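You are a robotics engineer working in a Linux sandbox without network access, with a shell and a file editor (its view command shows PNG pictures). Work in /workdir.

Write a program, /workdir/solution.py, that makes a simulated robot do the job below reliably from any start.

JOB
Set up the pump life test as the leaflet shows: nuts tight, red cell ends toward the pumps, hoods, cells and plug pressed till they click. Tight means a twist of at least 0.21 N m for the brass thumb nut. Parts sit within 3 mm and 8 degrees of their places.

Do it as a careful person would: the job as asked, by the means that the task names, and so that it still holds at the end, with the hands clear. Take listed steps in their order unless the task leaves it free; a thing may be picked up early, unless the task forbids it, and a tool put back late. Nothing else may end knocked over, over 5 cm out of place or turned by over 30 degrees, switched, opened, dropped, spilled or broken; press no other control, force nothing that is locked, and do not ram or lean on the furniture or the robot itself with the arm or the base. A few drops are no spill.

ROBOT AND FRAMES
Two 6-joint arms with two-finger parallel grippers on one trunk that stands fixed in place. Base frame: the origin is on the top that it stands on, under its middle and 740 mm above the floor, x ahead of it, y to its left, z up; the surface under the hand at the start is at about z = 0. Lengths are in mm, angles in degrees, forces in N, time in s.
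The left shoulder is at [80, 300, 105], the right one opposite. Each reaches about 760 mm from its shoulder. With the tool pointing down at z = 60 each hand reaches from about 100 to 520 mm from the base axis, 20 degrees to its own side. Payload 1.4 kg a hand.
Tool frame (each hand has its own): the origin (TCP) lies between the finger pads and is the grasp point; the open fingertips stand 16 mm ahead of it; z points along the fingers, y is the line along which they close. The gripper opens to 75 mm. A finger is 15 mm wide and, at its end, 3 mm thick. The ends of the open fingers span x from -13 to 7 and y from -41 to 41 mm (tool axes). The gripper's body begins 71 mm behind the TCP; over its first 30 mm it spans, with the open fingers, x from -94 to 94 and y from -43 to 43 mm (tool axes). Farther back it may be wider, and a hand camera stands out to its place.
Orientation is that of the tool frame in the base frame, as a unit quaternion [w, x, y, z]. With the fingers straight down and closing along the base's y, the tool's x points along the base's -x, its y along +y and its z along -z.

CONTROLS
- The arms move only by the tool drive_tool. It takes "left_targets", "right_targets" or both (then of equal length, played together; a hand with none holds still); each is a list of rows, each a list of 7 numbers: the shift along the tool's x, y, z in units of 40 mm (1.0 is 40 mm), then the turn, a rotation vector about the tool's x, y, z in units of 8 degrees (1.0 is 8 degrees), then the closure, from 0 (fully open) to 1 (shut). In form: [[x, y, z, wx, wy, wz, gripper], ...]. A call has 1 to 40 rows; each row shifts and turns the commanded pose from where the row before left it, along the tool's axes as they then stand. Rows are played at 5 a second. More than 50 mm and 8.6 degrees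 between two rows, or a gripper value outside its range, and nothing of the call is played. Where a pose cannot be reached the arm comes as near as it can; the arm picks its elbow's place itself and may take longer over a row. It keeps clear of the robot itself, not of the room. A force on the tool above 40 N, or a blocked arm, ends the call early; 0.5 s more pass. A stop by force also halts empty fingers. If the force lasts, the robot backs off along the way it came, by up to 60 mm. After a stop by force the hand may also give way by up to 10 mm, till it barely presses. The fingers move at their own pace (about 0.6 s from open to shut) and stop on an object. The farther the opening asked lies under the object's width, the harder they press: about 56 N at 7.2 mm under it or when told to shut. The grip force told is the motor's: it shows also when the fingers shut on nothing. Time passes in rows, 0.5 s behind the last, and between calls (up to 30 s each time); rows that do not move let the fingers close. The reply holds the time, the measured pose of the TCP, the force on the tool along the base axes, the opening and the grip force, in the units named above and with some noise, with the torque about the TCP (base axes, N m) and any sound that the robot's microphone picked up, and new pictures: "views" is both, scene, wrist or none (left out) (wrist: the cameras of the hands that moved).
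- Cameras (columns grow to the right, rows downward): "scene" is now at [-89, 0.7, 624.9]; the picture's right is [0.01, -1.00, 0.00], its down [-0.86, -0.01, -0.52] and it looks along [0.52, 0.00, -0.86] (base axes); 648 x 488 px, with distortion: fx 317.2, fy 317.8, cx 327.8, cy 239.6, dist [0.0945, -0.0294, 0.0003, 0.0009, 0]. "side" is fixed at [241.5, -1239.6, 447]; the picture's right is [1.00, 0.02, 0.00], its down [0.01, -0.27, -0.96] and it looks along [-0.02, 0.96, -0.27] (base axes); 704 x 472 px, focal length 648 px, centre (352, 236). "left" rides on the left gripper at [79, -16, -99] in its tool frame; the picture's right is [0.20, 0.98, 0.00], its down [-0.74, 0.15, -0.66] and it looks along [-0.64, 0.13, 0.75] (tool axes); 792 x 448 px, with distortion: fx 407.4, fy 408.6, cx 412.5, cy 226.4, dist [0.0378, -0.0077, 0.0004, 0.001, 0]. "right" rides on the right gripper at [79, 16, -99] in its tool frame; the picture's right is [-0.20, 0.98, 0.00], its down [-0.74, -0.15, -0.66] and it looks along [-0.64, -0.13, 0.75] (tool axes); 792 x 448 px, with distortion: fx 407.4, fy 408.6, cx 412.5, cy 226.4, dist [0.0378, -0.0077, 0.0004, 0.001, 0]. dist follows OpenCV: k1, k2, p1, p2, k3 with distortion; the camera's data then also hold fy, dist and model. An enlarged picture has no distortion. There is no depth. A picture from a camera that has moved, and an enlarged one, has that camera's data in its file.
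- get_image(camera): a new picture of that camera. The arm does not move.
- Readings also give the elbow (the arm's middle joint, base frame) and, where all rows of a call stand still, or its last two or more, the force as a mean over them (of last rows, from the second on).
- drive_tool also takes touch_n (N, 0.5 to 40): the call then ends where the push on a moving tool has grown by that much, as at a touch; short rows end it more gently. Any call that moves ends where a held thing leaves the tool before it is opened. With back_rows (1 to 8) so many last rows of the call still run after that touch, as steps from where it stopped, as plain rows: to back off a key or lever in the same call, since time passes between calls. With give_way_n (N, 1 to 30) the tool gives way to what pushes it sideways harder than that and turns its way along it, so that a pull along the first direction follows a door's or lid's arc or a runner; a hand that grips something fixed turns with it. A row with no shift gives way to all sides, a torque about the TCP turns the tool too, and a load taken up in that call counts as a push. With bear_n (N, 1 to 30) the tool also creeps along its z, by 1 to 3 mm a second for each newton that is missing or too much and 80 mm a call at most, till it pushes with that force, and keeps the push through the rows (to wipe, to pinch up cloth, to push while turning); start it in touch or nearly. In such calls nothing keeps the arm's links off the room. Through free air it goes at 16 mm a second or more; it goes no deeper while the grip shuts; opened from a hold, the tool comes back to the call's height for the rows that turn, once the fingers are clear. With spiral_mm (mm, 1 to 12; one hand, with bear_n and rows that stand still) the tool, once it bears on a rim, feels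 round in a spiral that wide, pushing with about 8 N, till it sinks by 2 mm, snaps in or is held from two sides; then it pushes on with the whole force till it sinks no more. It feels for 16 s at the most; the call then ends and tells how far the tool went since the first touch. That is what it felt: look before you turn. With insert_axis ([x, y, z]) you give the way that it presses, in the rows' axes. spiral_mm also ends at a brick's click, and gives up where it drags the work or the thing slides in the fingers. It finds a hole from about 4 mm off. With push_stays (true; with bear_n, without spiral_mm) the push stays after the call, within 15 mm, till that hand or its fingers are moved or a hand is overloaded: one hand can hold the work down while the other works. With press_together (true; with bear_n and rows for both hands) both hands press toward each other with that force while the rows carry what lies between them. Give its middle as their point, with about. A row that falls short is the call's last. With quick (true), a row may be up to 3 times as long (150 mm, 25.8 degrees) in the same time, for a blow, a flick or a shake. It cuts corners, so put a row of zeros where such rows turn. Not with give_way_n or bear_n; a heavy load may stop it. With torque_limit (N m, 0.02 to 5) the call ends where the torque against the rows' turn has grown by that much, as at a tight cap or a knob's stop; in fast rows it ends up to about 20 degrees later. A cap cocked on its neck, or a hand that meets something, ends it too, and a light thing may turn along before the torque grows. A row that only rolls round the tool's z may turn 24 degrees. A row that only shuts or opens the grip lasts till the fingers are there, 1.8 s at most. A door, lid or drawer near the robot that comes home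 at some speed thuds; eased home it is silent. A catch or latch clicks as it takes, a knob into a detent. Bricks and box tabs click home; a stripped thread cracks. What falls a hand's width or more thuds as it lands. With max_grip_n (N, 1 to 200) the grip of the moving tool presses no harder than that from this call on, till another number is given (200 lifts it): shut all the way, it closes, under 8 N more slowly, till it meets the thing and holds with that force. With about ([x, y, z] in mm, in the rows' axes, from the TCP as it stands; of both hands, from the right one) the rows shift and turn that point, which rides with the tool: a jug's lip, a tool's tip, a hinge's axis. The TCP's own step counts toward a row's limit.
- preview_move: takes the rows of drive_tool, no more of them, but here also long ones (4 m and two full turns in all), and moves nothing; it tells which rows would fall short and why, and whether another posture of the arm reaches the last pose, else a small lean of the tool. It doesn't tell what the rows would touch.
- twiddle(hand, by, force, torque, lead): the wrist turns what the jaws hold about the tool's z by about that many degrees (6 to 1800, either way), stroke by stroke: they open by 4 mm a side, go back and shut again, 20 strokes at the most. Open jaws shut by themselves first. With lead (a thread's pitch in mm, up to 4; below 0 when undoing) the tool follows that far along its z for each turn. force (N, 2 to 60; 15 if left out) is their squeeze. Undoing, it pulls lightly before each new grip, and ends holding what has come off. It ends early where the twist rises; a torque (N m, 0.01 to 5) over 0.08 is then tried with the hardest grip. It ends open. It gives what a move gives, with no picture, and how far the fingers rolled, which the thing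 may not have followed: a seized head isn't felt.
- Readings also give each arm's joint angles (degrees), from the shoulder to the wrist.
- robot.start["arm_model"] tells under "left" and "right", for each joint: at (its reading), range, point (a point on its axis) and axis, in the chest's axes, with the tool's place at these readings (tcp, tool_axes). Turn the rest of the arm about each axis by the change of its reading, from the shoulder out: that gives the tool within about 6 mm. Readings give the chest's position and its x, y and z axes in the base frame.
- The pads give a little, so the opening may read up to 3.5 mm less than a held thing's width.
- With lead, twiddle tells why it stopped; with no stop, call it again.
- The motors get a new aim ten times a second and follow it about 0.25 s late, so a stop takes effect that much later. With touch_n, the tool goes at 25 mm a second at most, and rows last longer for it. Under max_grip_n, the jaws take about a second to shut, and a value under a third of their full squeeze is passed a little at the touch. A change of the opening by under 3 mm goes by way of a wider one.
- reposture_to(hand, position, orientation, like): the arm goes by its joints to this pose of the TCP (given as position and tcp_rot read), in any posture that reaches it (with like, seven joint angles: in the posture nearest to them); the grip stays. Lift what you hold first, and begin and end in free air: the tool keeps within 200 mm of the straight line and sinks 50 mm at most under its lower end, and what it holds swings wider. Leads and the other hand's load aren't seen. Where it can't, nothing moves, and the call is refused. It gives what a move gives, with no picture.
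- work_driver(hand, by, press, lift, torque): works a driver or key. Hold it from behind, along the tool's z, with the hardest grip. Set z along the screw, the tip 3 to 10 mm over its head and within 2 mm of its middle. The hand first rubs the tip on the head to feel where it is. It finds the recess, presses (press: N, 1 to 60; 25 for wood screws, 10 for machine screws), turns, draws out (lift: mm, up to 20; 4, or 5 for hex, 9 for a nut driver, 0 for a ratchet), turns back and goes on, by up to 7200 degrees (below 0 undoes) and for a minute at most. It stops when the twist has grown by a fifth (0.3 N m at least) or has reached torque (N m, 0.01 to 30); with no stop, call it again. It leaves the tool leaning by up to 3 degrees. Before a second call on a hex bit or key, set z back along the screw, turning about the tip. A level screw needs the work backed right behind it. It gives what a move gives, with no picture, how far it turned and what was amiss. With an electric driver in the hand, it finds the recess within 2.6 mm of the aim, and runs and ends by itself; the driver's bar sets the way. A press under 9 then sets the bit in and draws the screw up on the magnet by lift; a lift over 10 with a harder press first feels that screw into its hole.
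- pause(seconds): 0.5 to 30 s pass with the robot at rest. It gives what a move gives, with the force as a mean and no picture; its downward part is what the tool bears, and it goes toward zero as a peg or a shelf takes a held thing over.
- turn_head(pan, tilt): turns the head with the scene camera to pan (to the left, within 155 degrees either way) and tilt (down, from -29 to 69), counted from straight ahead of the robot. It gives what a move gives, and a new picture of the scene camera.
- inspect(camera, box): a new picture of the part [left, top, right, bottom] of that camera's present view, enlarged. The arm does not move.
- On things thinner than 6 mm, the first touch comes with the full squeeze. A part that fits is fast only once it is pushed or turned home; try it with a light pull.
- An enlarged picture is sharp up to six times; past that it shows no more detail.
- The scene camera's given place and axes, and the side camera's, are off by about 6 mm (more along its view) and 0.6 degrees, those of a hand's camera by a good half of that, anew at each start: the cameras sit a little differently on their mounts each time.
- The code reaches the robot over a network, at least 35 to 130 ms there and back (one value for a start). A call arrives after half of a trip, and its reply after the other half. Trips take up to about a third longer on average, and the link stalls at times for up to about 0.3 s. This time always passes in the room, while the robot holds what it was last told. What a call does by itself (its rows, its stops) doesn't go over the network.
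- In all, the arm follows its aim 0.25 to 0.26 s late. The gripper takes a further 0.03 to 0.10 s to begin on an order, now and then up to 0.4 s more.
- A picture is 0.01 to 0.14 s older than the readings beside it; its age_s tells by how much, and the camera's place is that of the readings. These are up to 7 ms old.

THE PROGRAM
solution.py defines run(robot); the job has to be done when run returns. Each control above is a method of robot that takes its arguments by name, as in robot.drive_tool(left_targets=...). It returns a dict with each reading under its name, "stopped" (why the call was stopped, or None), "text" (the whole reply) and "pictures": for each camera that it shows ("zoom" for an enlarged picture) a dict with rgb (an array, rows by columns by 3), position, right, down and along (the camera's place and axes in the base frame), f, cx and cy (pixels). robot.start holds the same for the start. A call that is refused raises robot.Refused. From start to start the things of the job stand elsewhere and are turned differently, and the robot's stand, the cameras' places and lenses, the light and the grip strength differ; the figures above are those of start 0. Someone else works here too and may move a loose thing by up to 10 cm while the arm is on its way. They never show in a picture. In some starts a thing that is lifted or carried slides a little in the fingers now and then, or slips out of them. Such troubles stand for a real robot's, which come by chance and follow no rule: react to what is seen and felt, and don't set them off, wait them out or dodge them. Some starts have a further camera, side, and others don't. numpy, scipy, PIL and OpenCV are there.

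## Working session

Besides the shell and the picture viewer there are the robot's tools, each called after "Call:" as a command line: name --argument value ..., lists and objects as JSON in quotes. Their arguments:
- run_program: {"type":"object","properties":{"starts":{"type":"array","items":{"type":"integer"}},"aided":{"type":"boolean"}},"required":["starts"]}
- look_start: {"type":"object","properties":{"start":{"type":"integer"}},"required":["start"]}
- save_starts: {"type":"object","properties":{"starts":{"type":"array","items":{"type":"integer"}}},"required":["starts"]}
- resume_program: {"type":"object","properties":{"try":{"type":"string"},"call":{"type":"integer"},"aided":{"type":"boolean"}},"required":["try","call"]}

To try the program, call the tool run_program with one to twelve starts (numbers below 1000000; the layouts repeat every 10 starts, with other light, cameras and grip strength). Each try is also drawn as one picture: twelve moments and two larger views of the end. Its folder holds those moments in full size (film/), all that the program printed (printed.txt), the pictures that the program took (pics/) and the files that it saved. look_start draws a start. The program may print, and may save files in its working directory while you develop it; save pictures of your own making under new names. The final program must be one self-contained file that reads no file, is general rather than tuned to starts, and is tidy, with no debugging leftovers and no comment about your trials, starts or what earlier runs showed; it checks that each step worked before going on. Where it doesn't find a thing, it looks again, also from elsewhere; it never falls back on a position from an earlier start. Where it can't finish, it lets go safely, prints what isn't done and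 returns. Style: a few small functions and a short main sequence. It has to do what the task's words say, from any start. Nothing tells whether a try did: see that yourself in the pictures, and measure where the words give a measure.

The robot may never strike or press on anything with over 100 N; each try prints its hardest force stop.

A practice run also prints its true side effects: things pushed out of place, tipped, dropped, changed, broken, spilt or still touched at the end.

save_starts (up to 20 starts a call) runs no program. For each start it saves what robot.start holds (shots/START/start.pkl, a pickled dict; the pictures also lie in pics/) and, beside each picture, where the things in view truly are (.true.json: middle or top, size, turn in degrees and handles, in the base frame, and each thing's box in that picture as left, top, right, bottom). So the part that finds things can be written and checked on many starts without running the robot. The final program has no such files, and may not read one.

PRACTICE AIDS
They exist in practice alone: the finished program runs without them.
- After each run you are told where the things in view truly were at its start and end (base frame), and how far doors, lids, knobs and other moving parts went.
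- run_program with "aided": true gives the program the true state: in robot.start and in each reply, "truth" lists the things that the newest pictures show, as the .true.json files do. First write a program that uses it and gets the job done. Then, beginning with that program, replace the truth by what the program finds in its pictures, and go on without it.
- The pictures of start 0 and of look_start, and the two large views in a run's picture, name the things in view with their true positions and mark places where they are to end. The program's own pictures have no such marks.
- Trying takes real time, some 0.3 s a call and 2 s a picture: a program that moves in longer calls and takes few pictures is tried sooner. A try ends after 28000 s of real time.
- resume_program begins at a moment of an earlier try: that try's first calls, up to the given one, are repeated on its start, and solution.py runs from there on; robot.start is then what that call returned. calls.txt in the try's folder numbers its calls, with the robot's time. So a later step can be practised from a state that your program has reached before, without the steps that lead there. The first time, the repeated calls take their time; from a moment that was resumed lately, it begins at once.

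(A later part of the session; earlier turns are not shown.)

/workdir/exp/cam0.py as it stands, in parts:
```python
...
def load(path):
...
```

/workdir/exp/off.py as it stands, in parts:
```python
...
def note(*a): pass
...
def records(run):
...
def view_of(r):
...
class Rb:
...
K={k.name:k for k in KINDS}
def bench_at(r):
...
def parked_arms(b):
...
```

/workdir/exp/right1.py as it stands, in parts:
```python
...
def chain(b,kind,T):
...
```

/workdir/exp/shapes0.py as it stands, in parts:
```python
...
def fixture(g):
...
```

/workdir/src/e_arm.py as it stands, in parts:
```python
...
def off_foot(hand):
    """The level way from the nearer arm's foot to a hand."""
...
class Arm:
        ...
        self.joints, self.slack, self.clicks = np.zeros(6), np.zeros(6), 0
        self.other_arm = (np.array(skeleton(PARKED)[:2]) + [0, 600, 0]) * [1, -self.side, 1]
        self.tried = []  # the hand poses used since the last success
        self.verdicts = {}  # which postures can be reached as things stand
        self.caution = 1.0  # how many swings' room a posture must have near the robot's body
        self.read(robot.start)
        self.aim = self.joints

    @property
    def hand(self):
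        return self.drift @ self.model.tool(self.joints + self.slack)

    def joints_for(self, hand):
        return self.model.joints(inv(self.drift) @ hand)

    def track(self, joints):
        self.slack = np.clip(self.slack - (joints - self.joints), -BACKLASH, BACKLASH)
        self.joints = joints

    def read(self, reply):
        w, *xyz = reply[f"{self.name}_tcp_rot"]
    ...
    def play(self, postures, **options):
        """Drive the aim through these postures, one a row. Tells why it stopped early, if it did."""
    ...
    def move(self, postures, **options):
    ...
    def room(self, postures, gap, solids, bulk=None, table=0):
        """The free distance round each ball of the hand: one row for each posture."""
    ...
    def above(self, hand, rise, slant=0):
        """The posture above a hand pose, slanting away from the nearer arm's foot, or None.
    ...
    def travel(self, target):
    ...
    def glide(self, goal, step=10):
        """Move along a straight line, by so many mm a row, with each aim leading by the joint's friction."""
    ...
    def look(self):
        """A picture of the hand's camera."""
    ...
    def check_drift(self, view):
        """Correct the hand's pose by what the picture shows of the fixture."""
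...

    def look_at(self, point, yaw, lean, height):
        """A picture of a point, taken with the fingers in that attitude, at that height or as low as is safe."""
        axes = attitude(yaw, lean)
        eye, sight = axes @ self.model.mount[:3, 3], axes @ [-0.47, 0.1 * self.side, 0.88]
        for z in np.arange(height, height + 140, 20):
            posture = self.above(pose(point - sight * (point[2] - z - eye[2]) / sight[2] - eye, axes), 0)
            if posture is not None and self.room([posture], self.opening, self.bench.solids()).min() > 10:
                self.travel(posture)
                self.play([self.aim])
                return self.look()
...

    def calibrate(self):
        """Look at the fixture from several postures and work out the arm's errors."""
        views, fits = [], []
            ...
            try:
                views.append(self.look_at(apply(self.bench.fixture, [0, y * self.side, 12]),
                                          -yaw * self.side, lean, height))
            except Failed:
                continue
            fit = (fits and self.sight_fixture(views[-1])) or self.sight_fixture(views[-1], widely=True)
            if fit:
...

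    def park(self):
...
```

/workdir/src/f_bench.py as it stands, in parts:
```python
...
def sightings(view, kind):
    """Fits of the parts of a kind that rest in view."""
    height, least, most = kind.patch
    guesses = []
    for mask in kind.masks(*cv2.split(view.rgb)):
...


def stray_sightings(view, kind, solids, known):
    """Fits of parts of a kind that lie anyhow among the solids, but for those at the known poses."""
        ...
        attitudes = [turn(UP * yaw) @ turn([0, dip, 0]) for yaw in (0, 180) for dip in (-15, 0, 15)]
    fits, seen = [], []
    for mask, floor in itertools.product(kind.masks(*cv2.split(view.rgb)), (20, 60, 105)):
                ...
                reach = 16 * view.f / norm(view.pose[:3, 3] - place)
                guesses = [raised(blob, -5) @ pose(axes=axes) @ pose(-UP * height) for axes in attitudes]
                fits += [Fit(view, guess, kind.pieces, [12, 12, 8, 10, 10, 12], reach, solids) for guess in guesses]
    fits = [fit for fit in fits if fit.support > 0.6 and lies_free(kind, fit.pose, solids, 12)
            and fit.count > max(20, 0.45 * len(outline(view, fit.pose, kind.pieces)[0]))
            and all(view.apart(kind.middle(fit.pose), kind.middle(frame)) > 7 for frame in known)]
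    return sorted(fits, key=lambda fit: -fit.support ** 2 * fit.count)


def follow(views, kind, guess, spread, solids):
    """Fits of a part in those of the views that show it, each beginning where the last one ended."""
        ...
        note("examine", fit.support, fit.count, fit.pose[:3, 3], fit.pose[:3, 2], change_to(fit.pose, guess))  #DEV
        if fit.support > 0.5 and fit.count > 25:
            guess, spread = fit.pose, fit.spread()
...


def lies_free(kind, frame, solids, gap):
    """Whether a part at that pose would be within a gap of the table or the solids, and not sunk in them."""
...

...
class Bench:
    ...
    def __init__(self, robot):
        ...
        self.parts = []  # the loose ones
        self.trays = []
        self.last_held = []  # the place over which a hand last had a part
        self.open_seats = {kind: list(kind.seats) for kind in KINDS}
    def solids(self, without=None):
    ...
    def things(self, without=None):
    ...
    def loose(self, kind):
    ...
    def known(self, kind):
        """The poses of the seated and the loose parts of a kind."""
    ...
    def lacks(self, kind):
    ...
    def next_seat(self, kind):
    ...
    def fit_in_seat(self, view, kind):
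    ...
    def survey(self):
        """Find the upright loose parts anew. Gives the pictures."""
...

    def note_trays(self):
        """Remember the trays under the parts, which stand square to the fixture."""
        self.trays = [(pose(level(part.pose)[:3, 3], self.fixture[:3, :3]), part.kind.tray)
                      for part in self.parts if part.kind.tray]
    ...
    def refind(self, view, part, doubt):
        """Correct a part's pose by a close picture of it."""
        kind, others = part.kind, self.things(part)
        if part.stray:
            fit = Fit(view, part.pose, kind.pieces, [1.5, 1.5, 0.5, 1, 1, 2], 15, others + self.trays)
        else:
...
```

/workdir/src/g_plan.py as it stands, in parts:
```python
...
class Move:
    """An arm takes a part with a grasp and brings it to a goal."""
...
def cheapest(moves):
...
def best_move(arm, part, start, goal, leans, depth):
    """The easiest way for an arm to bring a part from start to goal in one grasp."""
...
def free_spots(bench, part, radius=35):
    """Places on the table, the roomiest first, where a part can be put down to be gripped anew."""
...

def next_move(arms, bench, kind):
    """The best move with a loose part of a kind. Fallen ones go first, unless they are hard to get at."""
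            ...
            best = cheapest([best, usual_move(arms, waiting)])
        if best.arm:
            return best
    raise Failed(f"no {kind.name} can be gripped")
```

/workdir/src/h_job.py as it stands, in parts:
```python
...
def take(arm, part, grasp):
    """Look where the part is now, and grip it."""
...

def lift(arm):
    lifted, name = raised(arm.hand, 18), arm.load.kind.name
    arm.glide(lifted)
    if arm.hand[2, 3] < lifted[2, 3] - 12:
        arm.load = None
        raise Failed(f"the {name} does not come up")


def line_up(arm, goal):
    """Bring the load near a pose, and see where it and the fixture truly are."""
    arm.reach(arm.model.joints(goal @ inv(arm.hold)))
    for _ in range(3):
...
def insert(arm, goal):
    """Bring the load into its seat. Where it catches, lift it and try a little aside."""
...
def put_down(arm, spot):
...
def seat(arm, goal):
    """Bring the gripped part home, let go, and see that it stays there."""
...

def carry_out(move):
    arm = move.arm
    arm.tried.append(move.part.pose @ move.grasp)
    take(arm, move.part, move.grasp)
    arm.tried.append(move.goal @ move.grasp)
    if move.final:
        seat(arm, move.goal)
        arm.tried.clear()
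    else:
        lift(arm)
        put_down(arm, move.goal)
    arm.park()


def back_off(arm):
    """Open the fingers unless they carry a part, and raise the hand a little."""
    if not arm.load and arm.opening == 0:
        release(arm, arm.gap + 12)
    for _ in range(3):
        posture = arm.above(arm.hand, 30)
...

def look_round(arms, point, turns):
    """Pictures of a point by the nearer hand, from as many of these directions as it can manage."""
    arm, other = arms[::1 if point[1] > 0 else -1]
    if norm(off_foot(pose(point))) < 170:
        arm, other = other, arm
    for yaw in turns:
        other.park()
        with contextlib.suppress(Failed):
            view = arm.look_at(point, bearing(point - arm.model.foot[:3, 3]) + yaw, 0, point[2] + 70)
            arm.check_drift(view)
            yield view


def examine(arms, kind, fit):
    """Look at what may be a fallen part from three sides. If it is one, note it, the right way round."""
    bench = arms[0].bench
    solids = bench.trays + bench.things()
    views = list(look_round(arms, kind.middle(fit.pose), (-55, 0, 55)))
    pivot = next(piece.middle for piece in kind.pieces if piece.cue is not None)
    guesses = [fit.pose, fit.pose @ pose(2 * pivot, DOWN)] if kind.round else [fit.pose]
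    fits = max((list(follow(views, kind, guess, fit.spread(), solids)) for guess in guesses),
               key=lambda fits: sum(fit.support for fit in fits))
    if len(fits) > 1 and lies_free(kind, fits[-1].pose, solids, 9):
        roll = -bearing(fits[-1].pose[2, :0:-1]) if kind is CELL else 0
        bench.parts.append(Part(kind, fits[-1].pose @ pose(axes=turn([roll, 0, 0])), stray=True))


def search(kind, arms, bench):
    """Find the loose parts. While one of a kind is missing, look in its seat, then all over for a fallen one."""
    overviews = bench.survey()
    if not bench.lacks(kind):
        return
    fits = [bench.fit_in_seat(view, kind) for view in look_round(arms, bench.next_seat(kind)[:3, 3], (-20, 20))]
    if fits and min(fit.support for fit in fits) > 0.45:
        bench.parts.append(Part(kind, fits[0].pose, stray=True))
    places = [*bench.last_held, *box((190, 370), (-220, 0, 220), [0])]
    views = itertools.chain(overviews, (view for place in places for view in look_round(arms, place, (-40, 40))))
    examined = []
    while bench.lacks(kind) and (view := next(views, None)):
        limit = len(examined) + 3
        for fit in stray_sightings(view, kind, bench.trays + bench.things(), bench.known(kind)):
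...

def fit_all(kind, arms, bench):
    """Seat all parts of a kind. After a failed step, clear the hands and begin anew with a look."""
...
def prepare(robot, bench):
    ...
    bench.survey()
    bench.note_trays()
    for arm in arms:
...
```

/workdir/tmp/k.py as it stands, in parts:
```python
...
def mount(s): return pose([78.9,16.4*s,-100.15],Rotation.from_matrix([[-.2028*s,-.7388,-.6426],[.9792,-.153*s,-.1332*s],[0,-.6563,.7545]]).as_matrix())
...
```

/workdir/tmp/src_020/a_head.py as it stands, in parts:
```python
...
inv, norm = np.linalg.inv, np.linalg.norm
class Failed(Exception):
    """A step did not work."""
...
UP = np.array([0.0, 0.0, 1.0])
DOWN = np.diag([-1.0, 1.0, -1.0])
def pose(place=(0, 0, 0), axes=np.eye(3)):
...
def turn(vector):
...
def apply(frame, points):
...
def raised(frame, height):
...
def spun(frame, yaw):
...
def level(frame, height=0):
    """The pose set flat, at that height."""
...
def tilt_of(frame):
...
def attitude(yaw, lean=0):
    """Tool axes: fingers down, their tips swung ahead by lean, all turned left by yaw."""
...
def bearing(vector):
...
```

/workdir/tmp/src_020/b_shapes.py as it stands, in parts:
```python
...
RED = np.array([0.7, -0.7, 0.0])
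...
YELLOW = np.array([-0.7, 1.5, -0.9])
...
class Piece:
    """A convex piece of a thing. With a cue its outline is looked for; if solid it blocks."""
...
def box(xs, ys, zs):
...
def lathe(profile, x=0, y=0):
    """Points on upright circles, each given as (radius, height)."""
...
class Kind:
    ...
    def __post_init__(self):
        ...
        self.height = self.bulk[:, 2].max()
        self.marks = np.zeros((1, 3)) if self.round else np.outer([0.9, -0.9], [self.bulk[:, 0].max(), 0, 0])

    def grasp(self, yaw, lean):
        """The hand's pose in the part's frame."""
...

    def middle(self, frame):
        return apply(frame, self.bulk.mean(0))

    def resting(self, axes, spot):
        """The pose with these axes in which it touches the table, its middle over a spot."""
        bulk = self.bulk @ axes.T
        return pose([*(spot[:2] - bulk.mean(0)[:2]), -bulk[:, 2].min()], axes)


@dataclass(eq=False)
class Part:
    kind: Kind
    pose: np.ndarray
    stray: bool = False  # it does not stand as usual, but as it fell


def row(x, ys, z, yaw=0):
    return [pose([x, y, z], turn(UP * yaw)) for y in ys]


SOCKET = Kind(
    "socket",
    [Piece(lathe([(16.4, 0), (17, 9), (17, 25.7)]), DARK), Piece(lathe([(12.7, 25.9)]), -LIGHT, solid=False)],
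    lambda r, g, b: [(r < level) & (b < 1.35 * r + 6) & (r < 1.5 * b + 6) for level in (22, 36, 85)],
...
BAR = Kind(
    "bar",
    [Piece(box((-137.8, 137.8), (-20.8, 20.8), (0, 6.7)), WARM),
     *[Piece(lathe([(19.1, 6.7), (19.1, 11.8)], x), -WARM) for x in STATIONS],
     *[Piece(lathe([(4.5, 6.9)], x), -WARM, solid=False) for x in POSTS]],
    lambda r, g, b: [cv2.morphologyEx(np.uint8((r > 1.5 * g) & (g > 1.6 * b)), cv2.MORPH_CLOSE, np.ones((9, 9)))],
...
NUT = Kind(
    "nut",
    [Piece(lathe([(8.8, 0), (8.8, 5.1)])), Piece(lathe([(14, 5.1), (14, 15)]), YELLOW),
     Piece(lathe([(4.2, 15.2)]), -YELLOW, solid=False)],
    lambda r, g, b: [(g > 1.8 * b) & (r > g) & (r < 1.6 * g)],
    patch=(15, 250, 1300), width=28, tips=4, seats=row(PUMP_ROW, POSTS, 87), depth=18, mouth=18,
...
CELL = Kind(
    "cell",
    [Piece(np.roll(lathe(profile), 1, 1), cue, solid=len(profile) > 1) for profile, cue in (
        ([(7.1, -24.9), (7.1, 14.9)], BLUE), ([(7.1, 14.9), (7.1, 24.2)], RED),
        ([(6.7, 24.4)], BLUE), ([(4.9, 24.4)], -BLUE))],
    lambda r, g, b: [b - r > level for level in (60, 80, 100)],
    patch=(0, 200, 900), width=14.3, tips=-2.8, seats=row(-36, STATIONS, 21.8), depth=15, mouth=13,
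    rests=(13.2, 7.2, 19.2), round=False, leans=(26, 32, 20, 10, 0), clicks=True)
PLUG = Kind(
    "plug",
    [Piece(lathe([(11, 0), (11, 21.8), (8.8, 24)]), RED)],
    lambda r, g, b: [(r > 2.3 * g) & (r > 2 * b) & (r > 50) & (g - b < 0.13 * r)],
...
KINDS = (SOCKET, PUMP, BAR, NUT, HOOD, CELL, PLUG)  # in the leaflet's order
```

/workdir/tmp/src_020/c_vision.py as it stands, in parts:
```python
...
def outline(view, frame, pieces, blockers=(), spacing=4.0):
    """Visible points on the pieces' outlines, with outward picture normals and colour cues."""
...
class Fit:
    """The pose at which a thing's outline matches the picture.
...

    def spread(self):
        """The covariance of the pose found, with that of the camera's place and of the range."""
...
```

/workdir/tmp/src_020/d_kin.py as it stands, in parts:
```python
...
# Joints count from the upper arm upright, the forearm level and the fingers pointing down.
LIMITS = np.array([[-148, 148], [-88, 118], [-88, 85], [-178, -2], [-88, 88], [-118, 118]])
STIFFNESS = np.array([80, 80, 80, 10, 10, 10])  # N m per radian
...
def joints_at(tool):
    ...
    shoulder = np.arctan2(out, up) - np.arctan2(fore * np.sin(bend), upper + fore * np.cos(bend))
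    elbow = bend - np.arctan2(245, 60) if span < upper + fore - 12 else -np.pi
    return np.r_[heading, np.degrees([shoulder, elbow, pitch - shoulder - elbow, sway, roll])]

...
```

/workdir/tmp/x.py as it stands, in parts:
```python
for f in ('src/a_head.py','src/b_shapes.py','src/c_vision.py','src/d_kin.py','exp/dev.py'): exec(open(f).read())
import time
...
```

```bash
cd /workdir && python3 - <<'E'
import sys; sys.path.insert(0,'tools'); from ed import sub
sub('d_kin.py','[-88, 118], [-88, 85]','[-88, 118], [-55, 85]',
'    elbow = bend - np.arctan2(245, 60) if span < upper + fore - 12 else -np.pi\n','    elbow = bend - np.arctan2(245, 60)\n')
sub('b_shapes.py',
'''     Piece(lathe([(4.2, 15.2)]), -YELLOW, solid=False)],''','''     *[Piece(lathe([(4.2, z)]), -YELLOW, solid=False) for z in (15.2, -0.2)]],''',
'''    [Piece(lathe([(11, 0), (11, 21.8), (8.8, 24)]), RED)],''','''    [Piece(lathe([(11, 0), (11, 21.8), (8.8, 24)]), RED), Piece(lathe([(5.3, -0.2)]), -RED, solid=False)],''',
'leans=(26, 32, 20, 10, 0), clicks=True','leans=(26, 32, 20, 10, 0, -15, -28), clicks=True',
'''        self.marks =''','''        marked = next(piece.points for piece in self.pieces if piece.cue is not None)
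        self.centre = (marked.min(0) + marked.max(0)) / 2
        self.marks =''',
('    def middle(self, frame):','    def resting('),'''    def middle(self, frame):
        return apply(frame, self.centre)

    def falls(self, frame):
        """The poses in which it may have come to lie with its middle at a level pose."""
        if self.round:
            tilts = (45, 90) if self.thread else [90]
            turns = [(0, 0), (0, 180), *itertools.product(range(0, 360, 30), tilts)]
        else:
            turns = itertools.product((0, 180), (-15, 0, 15))
        return [spun(frame, yaw) @ pose(axes=turn([0, tilt, 0])) @ pose(-self.centre) for yaw, tilt in turns]

''')
sub('f_bench.py',
('    height, least, most = kind.patch\n    if kind.round:','    fits, seen = [], []'),'    _, least, most = kind.patch\n',
('                guesses = [raised(blob, -5)','    fits = [fit for fit in fits if fit.support > 0.6 and'),
'''                fits += [Fit(view, guess, kind.pieces, [12, 12, 8, 10, 10, 12], reach, solids)
                         for guess in kind.falls(raised(blob, -5))]
''',
'if fit.support > 0.5 and fit.count > 25:','if fit.support > 0.5 and fit.count > 15:',
'def lies_free(','''def resting_pose(views, kind, guess, spread, solids):
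    """How a part near a guess lies, judged by views from several sides, or None if they show none."""
    fits = list(follow(views, kind, guess, spread, solids))
    if fits:
        guess, spread = fits[-1].pose, fits[-1].spread()
    length = guess[:3, 2 if kind.round else 0]
    guesses = kind.falls(pose(kind.middle(guess), turn(UP * bearing(length))))
    spread = spread + np.diag([3, 3, 3, 10, 10, 12]) ** 2
    series = [fits, *(list(follow(views, kind, guess, spread, solids)) for guess in guesses)]
    series = [fits for fits in series if len(fits) > 1 and max(fit.support for fit in fits) > 0.65
              and lies_free(kind, fits[-1].pose, solids, 9)]
    return max(series, key=lambda fits: sum(fit.merit for fit in fits))[-1].pose if series else None


def lies_free(''',
'key=lambda fit: -fit.support ** 2 * fit.count)','key=lambda fit: -fit.merit)',
'''        if part.stray:
            fit = Fit(view, part.pose''','''        if len(outline(view, part.pose, kind.pieces, others)[0]) < 25:
            return
        if part.stray:
            fit = Fit(view, part.pose''',
'"""Correct a part\'s pose by a close picture of it."""','"""Correct a part\'s pose by a close picture of it, unless other things hide it."""')
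sub('c_vision.py','    def spread(self):','''    @property
    def merit(self):
        return self.count * self.support ** 2

    def spread(self):''')
E
cat > exp/exam1.py <<'E'
exec(open('/workdir/exp/off.py').read())
import re,time
np.set_printoptions(precision=2,suppress=True,linewidth=200)
def lying(kind,mid,axis):
    z=np.array(axis,float); z/=norm(z); x=np.cross([0.01,0,1],z); x/=norm(x); A=np.c_[x,np.cross(z,x),z]
    return pose(np.array(mid)-A@kind.bulk.mean(0),A)
kinds=sys.argv[1].split(',')
for run in sys.argv[2:]:
    R=records('runs/'+run); L=open(f'runs/{run}/log.txt').read().splitlines(); done=[]
    for i,l in enumerate(L):
        m=re.match(r'\[(\d+) .*?\] stray \S+ \S+ \[(.*?)\] \[(.*?)\]',l)
        if not m: continue
        c=int(m[1]); mid,ax=np.array(m[2].split(),float),np.array(m[3].split(),float)
        e=next((x for x in L[i+1:] if ' examine ' in x or ' stray ' in x),'')
        if ' examine ' not in e: continue
        rs=[r for r in R if c<r['call']<=int(e[1:].split()[0])]
        k=next(k for k in KINDS if rs[0]['seats'][k.name]) 
        d=[x for x in L[:i] if ' DROP ' in x][-1].split(); k=K[d[4]]
        if k.name not in kinds or k is CELL: continue
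        if sum(n==k.name and norm(mid-p)<25 for n,p in done)>1: continue
        done.append((k.name,mid))
        b=bench_at(rs[0]); vs=[view_of(r) for r in rs]; src=[r for r in R if r['call']<=c][-1]
        ray=np.r_[mid-[-89,0,625],0,0,0]; S=np.diag([3,3,3,6,6,6])**2+np.outer(ray,ray)*(norm(ray)/4e4)**2
        t=time.time(); P=resting_pose(vs,k,lying(k,mid,ax),S,b.trays+b.things())
        if P is not None:
            print(run[-3:],rs[0]['call'],k.name,mid.round(),'->',k.middle(P).round(),P[:3,2],[round(f.support,2).item() for f in follow(vs,k,P,[1]*6,b.trays+b.things())],'%.0fs'%(time.time()-t),flush=True)
        else: print(run[-3:],rs[0]['call'],k.name,mid.round(),'none',flush=True)
E
(python3 exp/exam1.py nut,plug,pump 021_start24{0,1,2,3} > tmp/e1.txt &  python3 exp/exam1.py nut,plug,pump 021_start24{4,5,6,7} > tmp/e2.txt; wait); cat tmp/e1.txt tmp/e2.txt | sed -E 's/ +/ /g'
```

```text
240 476 nut [ 291. -178. 22.] -> [ 300. -182. 5.] [ 0.02 -0.01 -1. ] [0.9, 0.83, 0.69] 3s
240 488 nut [ 295. -181. 7.] -> [ 299. -182. 5.] [ 0.01 -0.01 -1. ] [0.9, 0.79, 0.82] 3s
240 500 nut [ 271. -170. 46.] none
240 650 nut [ 271. -170. 45.] -> [ 300. -182. 5.] [ 0.01 -0.01 -1. ] [0.88, 0.91, 0.72] 3s
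240 970 nut [322. 95. 111.] none
240 2038 plug [ 352. -307. 14.] -> [ 355. -307. 12.] [0.98 0.18 0.01] [0.84, 0.78, 0.8] 2s
241 784 nut [ 274. -162. 20.] -> [ 277. -163. 13.] [-0.62 -0.4 0.67] [0.84, 0.67, 0.7] 3s
241 796 nut [ 279. -163. 5.] none
241 812 nut [ 305. -155. 5.] -> [ 303. -153. 10.] [ 0.04 -0.01 1. ] [0.92, 0.89] 3s
241 1124 nut [ 296. -307. 10.] -> [ 296. -311. 12.] [-0.1 -0.73 0.67] [0.58, 0.88, 0.85] 3s
241 1140 nut [ 315. -457. 16.] none
241 1227 nut [ 296. -307. 10.] -> [ 296. -311. 12.] [-0.1 -0.73 0.67] [0.67, 0.86, 0.88] 3s
242 1318 plug [ 295. -216. 11.] -> [ 295. -217. 11.] [-0.8 -0.6 0.02] [1.0, 1.0, 1.0] 2s
244 446 pump [335. -16. 50.] -> [356. 0. 14.] [ 0.44 -0.9 0.01] [0.88, 0.86, 0.93] 2s
245 594 nut [369. 159. 92.] -> [371. 159. 91.] [-0. -0.01 -1. ] [0.87, 0.95, 0.93] 3s
245 708 nut [370. 159. 92.] -> [371. 159. 91.] [ 0.01 -0.02 -1. ] [0.89, 0.95, 0.95] 3s
247 322 pump [396. -68. 19.] -> [400. -49. 13.] [ 0.06 -1. -0. ] [0.88, 0.95, 0.88] 2s
247 374 pump [395. -64. 17.] -> [399. -43. 12.] [ 0.02 -1. 0. ] [0.95, 0.99, 0.89] 2s
```

```bash
cd /workdir && python3 - <<'E'
import sys; sys.path.insert(0,'tools'); from ed import sub
sub('h_job.py',
('def look_round(','def fit_all('),'''def look_round(arms, point, turns):
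    """Pictures of a point by the nearer hand from these directions, else from others, else by the other hand."""
    near, far = arms[::1 if point[1] > 0 else -1]
    options = [*[(near, far, yaw, 0) for yaw in (*turns, -80, 80, -108, 108)], *[(far, near, yaw, 30) for yaw in turns]]
    wanted = len(turns)
    for arm, other, yaw, lean in options:
        posture = arm.viewpoint(point, bearing(point - arm.model.foot[:3, 3]) + yaw, lean, point[2] + 70)
        if wanted and posture is not None:
            other.park()
            with contextlib.suppress(Failed):
                view = arm.look_from(posture)
                arm.check_drift(view)
                wanted -= 1
                yield view


def examine(arms, part, spread):
    """Look at a part from three sides to see how it lies. Tells whether it is there."""
    kind, bench = part.kind, arms[0].bench
    views = list(look_round(arms, kind.middle(part.pose), (-55, 0, 55)))
    frame = resting_pose(views, kind, part.pose, spread, bench.trays + bench.things(part))
    if frame is not None:
        part.lie(frame)
    note("EXAMINED", kind.name, len(views), frame is not None, kind.middle(part.pose), part.pose[:3, 2], part.stray)  #DEV
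    return frame is not None


def find_fallen(kind, arms, bench, overviews):
    """Look for the missing parts of a kind in the next seat, near where one was last held, then all over."""
    fits = [bench.fit_in_seat(view, kind) for view in look_round(arms, bench.next_seat(kind)[:3, 3], (-20, 20))]
    if fits and min(fit.support for fit in fits) > 0.45:
        bench.parts.append(Part(kind, fits[0].pose, stray=True))
    places = [*bench.last_held, *box((190, 370), (-220, 0, 220), [0])]
    views = itertools.chain(overviews, (view for place in places for view in look_round(arms, place, (-40, 40))))
    examined = []
    while bench.lacks(kind) and (view := next(views, None)):
        limit = len(examined) + 3
        for fit in stray_sightings(view, kind, bench.trays + bench.things(), bench.known(kind)):
            middle = kind.middle(fit.pose)
            if bench.lacks(kind) and len(examined) < limit and all(norm(middle - other) > 12 for other in examined):
                note("stray", fit.support, fit.count, middle, fit.pose[:3, 2])  #DEV
                examined.append(middle)
                bench.parts.append(Part(kind, fit.pose))
                if not examine(arms, bench.parts[-1], fit.spread()):
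                    bench.parts.pop()


def search(kind, arms, bench):
    """Find the loose parts, and of this kind also those that may have fallen."""
    overviews = bench.survey()
    for part in bench.loose(kind):
        if kind in bench.upset and all(norm(part.pose[:3, 3] - place) > 8 for place in bench.first_places):
            examine(arms, part, np.eye(6) * 16)
    if bench.lacks(kind):
        find_fallen(kind, arms, bench, overviews)
    for arm in arms:
        arm.park()


''',
('def carry_out(move):','def back_off('),'''def carry_out(move):
    arm = move.arm
    arm.tried.append(move.part.pose @ move.grasp)
    take(arm, move.part, move.grasp)
    arm.tried.append(move.goal @ move.grasp)
    try:
        if move.final:
            seat(arm, move.goal)
            arm.tried.clear()
        else:
            lift(arm)
            put_down(arm, move.goal)
    except Failed:
        arm.bench.upset.add(move.part.kind)
        raise
    arm.park()


''',
('def lift(arm):','def line_up('),'''def lift(arm):
    start, name = arm.hand, arm.load.kind.name
    for height in (18, 28):
        arm.glide(raised(start, height))
        if arm.hand[2, 3] > start[2, 3] + 6:
            return
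    arm.load = None
    raise Failed(f"the {name} does not come up")


''',
'bench.note_trays()','bench.note_layout()')
sub('f_bench.py',
('    def note_trays(self):','        self.trays = [(pose(level'),'''    def note_layout(self):
        """Remember where the parts stand, and the trays under them, which are square to the fixture."""
        self.first_places = [part.pose[:3, 3] for part in self.parts]
''',
'        self.trays = []\n','''        self.trays, self.first_places = [], []
        self.upset = set()  # the kinds of which a part may have fallen
''')
sub('b_shapes.py','''but as it fell
''','''but as it fell

    def lie(self, frame):
        """Take on a pose that was seen, set flat if that is how it stands."""
        if self.kind is CELL:
            frame = frame @ pose(axes=turn([-bearing(frame[2, :0:-1]), 0, 0]))
        rest = min(self.kind.rests, key=lambda height: abs(height - frame[2, 3]))
        self.stray = tilt_of(frame) > 8 or abs(rest - frame[2, 3]) > 2
        self.pose = frame if self.stray else level(frame, rest)
''')
sub('e_arm.py',
('    def look_at(self, point','    def calibrate('),'''    def viewpoint(self, point, yaw, lean, height):
        """The posture, if any, that shows a point: fingers in that attitude, at that height or as low as is safe."""
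        axes = attitude(yaw, lean)
        eye, sight = axes @ self.model.mount[:3, 3], axes @ [-0.47, 0.1 * self.side, 0.88]
        for z in np.arange(height, height + 140, 20):
            posture = self.above(pose(point - sight * (point[2] - z - eye[2]) / sight[2] - eye, axes), 0)
            if posture is not None and self.room([posture], self.opening, self.bench.solids()).min() > 10:
                return posture
        return None

    def look_from(self, posture):
        self.travel(posture)
        self.play([self.aim])
        return self.look()

''',
('            try:\n                views.append(self.look_at','            fit = (fits and'),'''            posture = self.viewpoint(apply(self.bench.fixture, [0, y * self.side, 12]), -yaw * self.side, lean, height)
            if posture is None:
                continue
            try:
                views.append(self.look_from(posture))
            except Failed:
                continue
''')
E
grep -n "frame\[2, :0:-1\]\|pose\[2, :0:-1\]" src/*.py
cat > exp/look1.py <<'E'
exec(open('/workdir/exp/off.py').read())
r=[r for r in records('runs/021_start246') if r['call']>1236][0]; b=bench_at(r); b.parts=[]; arms=parked_arms(b)
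for x in range(540,-30,-50):
    line=''
    for y in range(0,440,40):
        p=np.array([x,y,12.]); n=[sum(a.viewpoint(p,bearing(p-a.model.foot[:3,3])+yaw,lean,82) is not None for yaw in yaws) for a,yaws,lean in ((arms[0],(-55,0,55),0),(arms[0],(-80,80,-108,108),0),(arms[1],(-55,0,55),30))]
        line+=' %d%d%d'%tuple(n)
    print('%4d'%x,line)
E
python3 exp/look1.py
```

```text
src/b_shapes.py:141:            frame = frame @ pose(axes=turn([-bearing(frame[2, :0:-1]), 0, 0]))
 540  343 343 343 343 343 343 343 343 343 342 341
 490  343 343 343 343 343 343 343 343 343 343 342
 440  343 343 343 343 343 343 343 343 343 343 342
 390  343 343 343 343 343 343 343 343 343 343 343
 340  343 343 343 343 343 343 343 342 342 342 342
 290  343 343 343 343 343 343 342 342 342 342 342
 240  342 343 343 343 343 342 342 342 342 342 341
 190  342 342 342 343 343 343 343 343 342 341 341
 140  342 342 342 342 343 343 123 023 023 123 342
  90  232 323 332 342 343 133 003 003 003 003 132
  40  123 223 323 343 342 132 002 002 002 002 132
 -10  003 003 223 333 343 342 022 002 002 022 342
```

```bash
cd /workdir && python3 - <<'E'
import sys; sys.path.insert(0,'tools'); from ed import sub
sub('b_shapes.py','frame[2, :0:-1]','frame[2, [2, 1]]')
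sub('h_job.py',
('    """Pictures of a point by the nearer hand','    wanted = len(turns)'),'''    """Pictures of a point from these directions, or others, by the nearer hand unless it is at that arm's foot."""
    near, far = arms[::1 if point[1] > 0 else -1]
    own = [(near, far, yaw, 0) for yaw in (*turns, -80, 80, -108, 108)]
    across = [(far, near, yaw, 30) for yaw in (*turns, -28, 28)]
    options = own + across if norm(off_foot(pose(point))) > 170 else across + own
''')
sub('g_plan.py',
'def next_move(','''def clearing_move(arms, parts):
    """The move that takes a loose neighbour, the nearest that can be gripped, away from these parts."""
    bench = arms[0].bench
    apart = {other: min(norm((other.pose - part.pose)[:2, 3]) for part in parts) for other in bench.parts
             if other not in parts and not other.stray and other.kind is not BAR}
    for other in sorted(apart, key=apart.get):
        rests = [other.kind.resting(other.pose[:3, :3], spot) for spot in free_spots(bench, other, 50)]
        move = cheapest(best_move(arm, other, other.pose, rest, other.kind.leans, 10)
                        for rest in rests for arm in arms if apart[other] < 90)
        if move.arm:
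            return replace(move, final=False)
    return Move(np.inf)


def next_move(''',
'''        if best.arm:
            return best
    raise Failed''','''        if best.arm:
            return best
    best = clearing_move(arms, parts)
    if best.arm:
        return best
    raise Failed''')
E
cat > exp/plan2.py <<'E'
__name__='x'
exec(open('/workdir/exp/right1.py').read())
np.set_printoptions(precision=0,suppress=True)
def seq(b,k):
    arms=parked_arms(b)
    for i in range(5):
        t=time.time(); Rb.n=0
        for a in arms: a.verdicts={}
        try: m=next_move(arms,b,k)
        except Failed as e: print('  ',e); break
        print('  ',m.arm.name,m.part.kind.name,m.part.pose[:3,3],m.goal[:3,3],m.final,'c%.1f lean %.0f p%d %.0fs'%(m.cost,np.degrees(np.arcsin(-m.grasp[2,0])),Rb.n,time.time()-t),flush=True)
        if m.final: break
        m.part.pose=m.goal; m.part.stray=tilt_of(m.goal)>25
def at(run,c): return bench_at([r for r in records('runs/'+run) if r['call']>=c and r['parts']][0])
print(243); b=at('021_start243',585); seq(b,NUT)
print(245); b=at('021_start245',1925); b.parts.append(Part(CELL,pose([453.9,-66.1,7.2],turn(UP*0)))); seq(b,CELL)
print(246); b=at('021_start246',1275); b.parts=[p for p in b.parts if p.kind is not CELL]+[Part(CELL,pose([423,-137.3,7.2],turn(UP*6)))]; seq(b,CELL)
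print(240); b=at('021_start240',890); b.parts=[p for p in b.parts if p.kind is not NUT]+[Part(NUT,pose([300,-182,15],DOWN),True)]; seq(b,NUT)
print(241); b=at('021_start241',1124); b.parts=[p for p in b.parts if p.kind is not NUT]+[Part(NUT,NUT.resting(turn(UP*-98)@turn([0,46,0]),np.array([296,-311,0])),True)]; seq(b,NUT)
E
python3 exp/plan2.py
```

```text
243
   right hood [ 309. -227.    0.] [120. -90.   0.] False c0.2 lean 22 p17 9s
   right nut [ 338. -186.    0.] [165.   0.   0.] False c10.1 lean 45 p4 3s
   right nut [165.   0.   0.] [ 351. -137.   87.] True c2.9 lean -0 p0 0s
245
   no cell can be gripped
246
   right cell [ 423. -137.    7.] [265.  66.  22.] True c5.5 lean 26 p90 26s
240
   right hood [ 277. -201.    0.] [150. -75.   0.] False c0.2 lean 22 p10 3s
   right nut [ 300. -182.   15.] [147.  10.  16.] False c8.3 lean 30 p0 1s
   right nut [147.  10.  16.] [ 294. -300.   13.] False c5.6 lean 78 p3 2s
   right nut [ 294. -300.   13.] [135. 104.   2.] False c10.7 lean 60 p2 1s
   left nut [135. 104.   2.] [150.  15.   0.] False c4.7 lean -0 p10 3s
241
   right nut [ 297. -307.    7.] [ 285. -300.    0.] False c6.5 lean 16 p2 1s
   right nut [ 285. -300.    0.] [292. -73.  87.] True c2.6 lean -0 p1 0s
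```

```bash
cd /workdir && wc -l src/*.py && cat tools/build.py && ls runs | tail -5 && ls tmp | head -50
```

```text
   84 src/a_head.py
  203 src/b_shapes.py
  173 src/c_vision.py
  111 src/d_kin.py
   54 src/dev_log.py
  431 src/e_arm.py
  220 src/f_bench.py
  167 src/g_plan.py
  386 src/h_job.py
 1829 total
#!/usr/bin/env python3
import sys, glob, pickle, base64
# build.py [final] [extra.py ...] [code=...] [runs/NNN_startS:call]
args=sys.argv[1:]; final='final' in args
s=''.join(open(f).read() for f in sorted(glob.glob('/workdir/src/[a-z]_*.py')))
def extra(a):
    if a.endswith('.py'): return open(a).read()
    if a.startswith('runs/'):
        run,call=a.split(':'); S=pickle.load(open(run+'/states.pkl','rb'))
        return 'STATE = %r\n'%base64.b64encode(pickle.dumps((int(call),S[int(call)])))
    return a+'\n'
if final: s=''.join(l for l in s.splitlines(True) if '#DEV' not in l).rstrip()+'\n'
else: s+=''.join(map(extra,args))+open('/workdir/src/dev_log.py').read()
compile(s,'solution.py','exec'); open('/workdir/solution.py','w').write(s); print(len(s.splitlines()),'lines')
021_start243
021_start244
021_start245
021_start246
021_start247
a.png
b.png
c.png
det.pkl
e1.txt
e2.txt
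ends.png
fing.pkl
g_bar.png
g_cell.png
g_hood.png
g_nut.png
g_plug.png
g_pump.png
g_socket.png
k.py
k2.py
m1.png
m2.png
p1.txt
p2.txt
poses.pkl
search220.png
search222.png
see.png
see1.png
self.pkl
src_015
src_017
src_019
src_020
stray220_299.png
stray222_202.png
stray222_383.png
x.py
```

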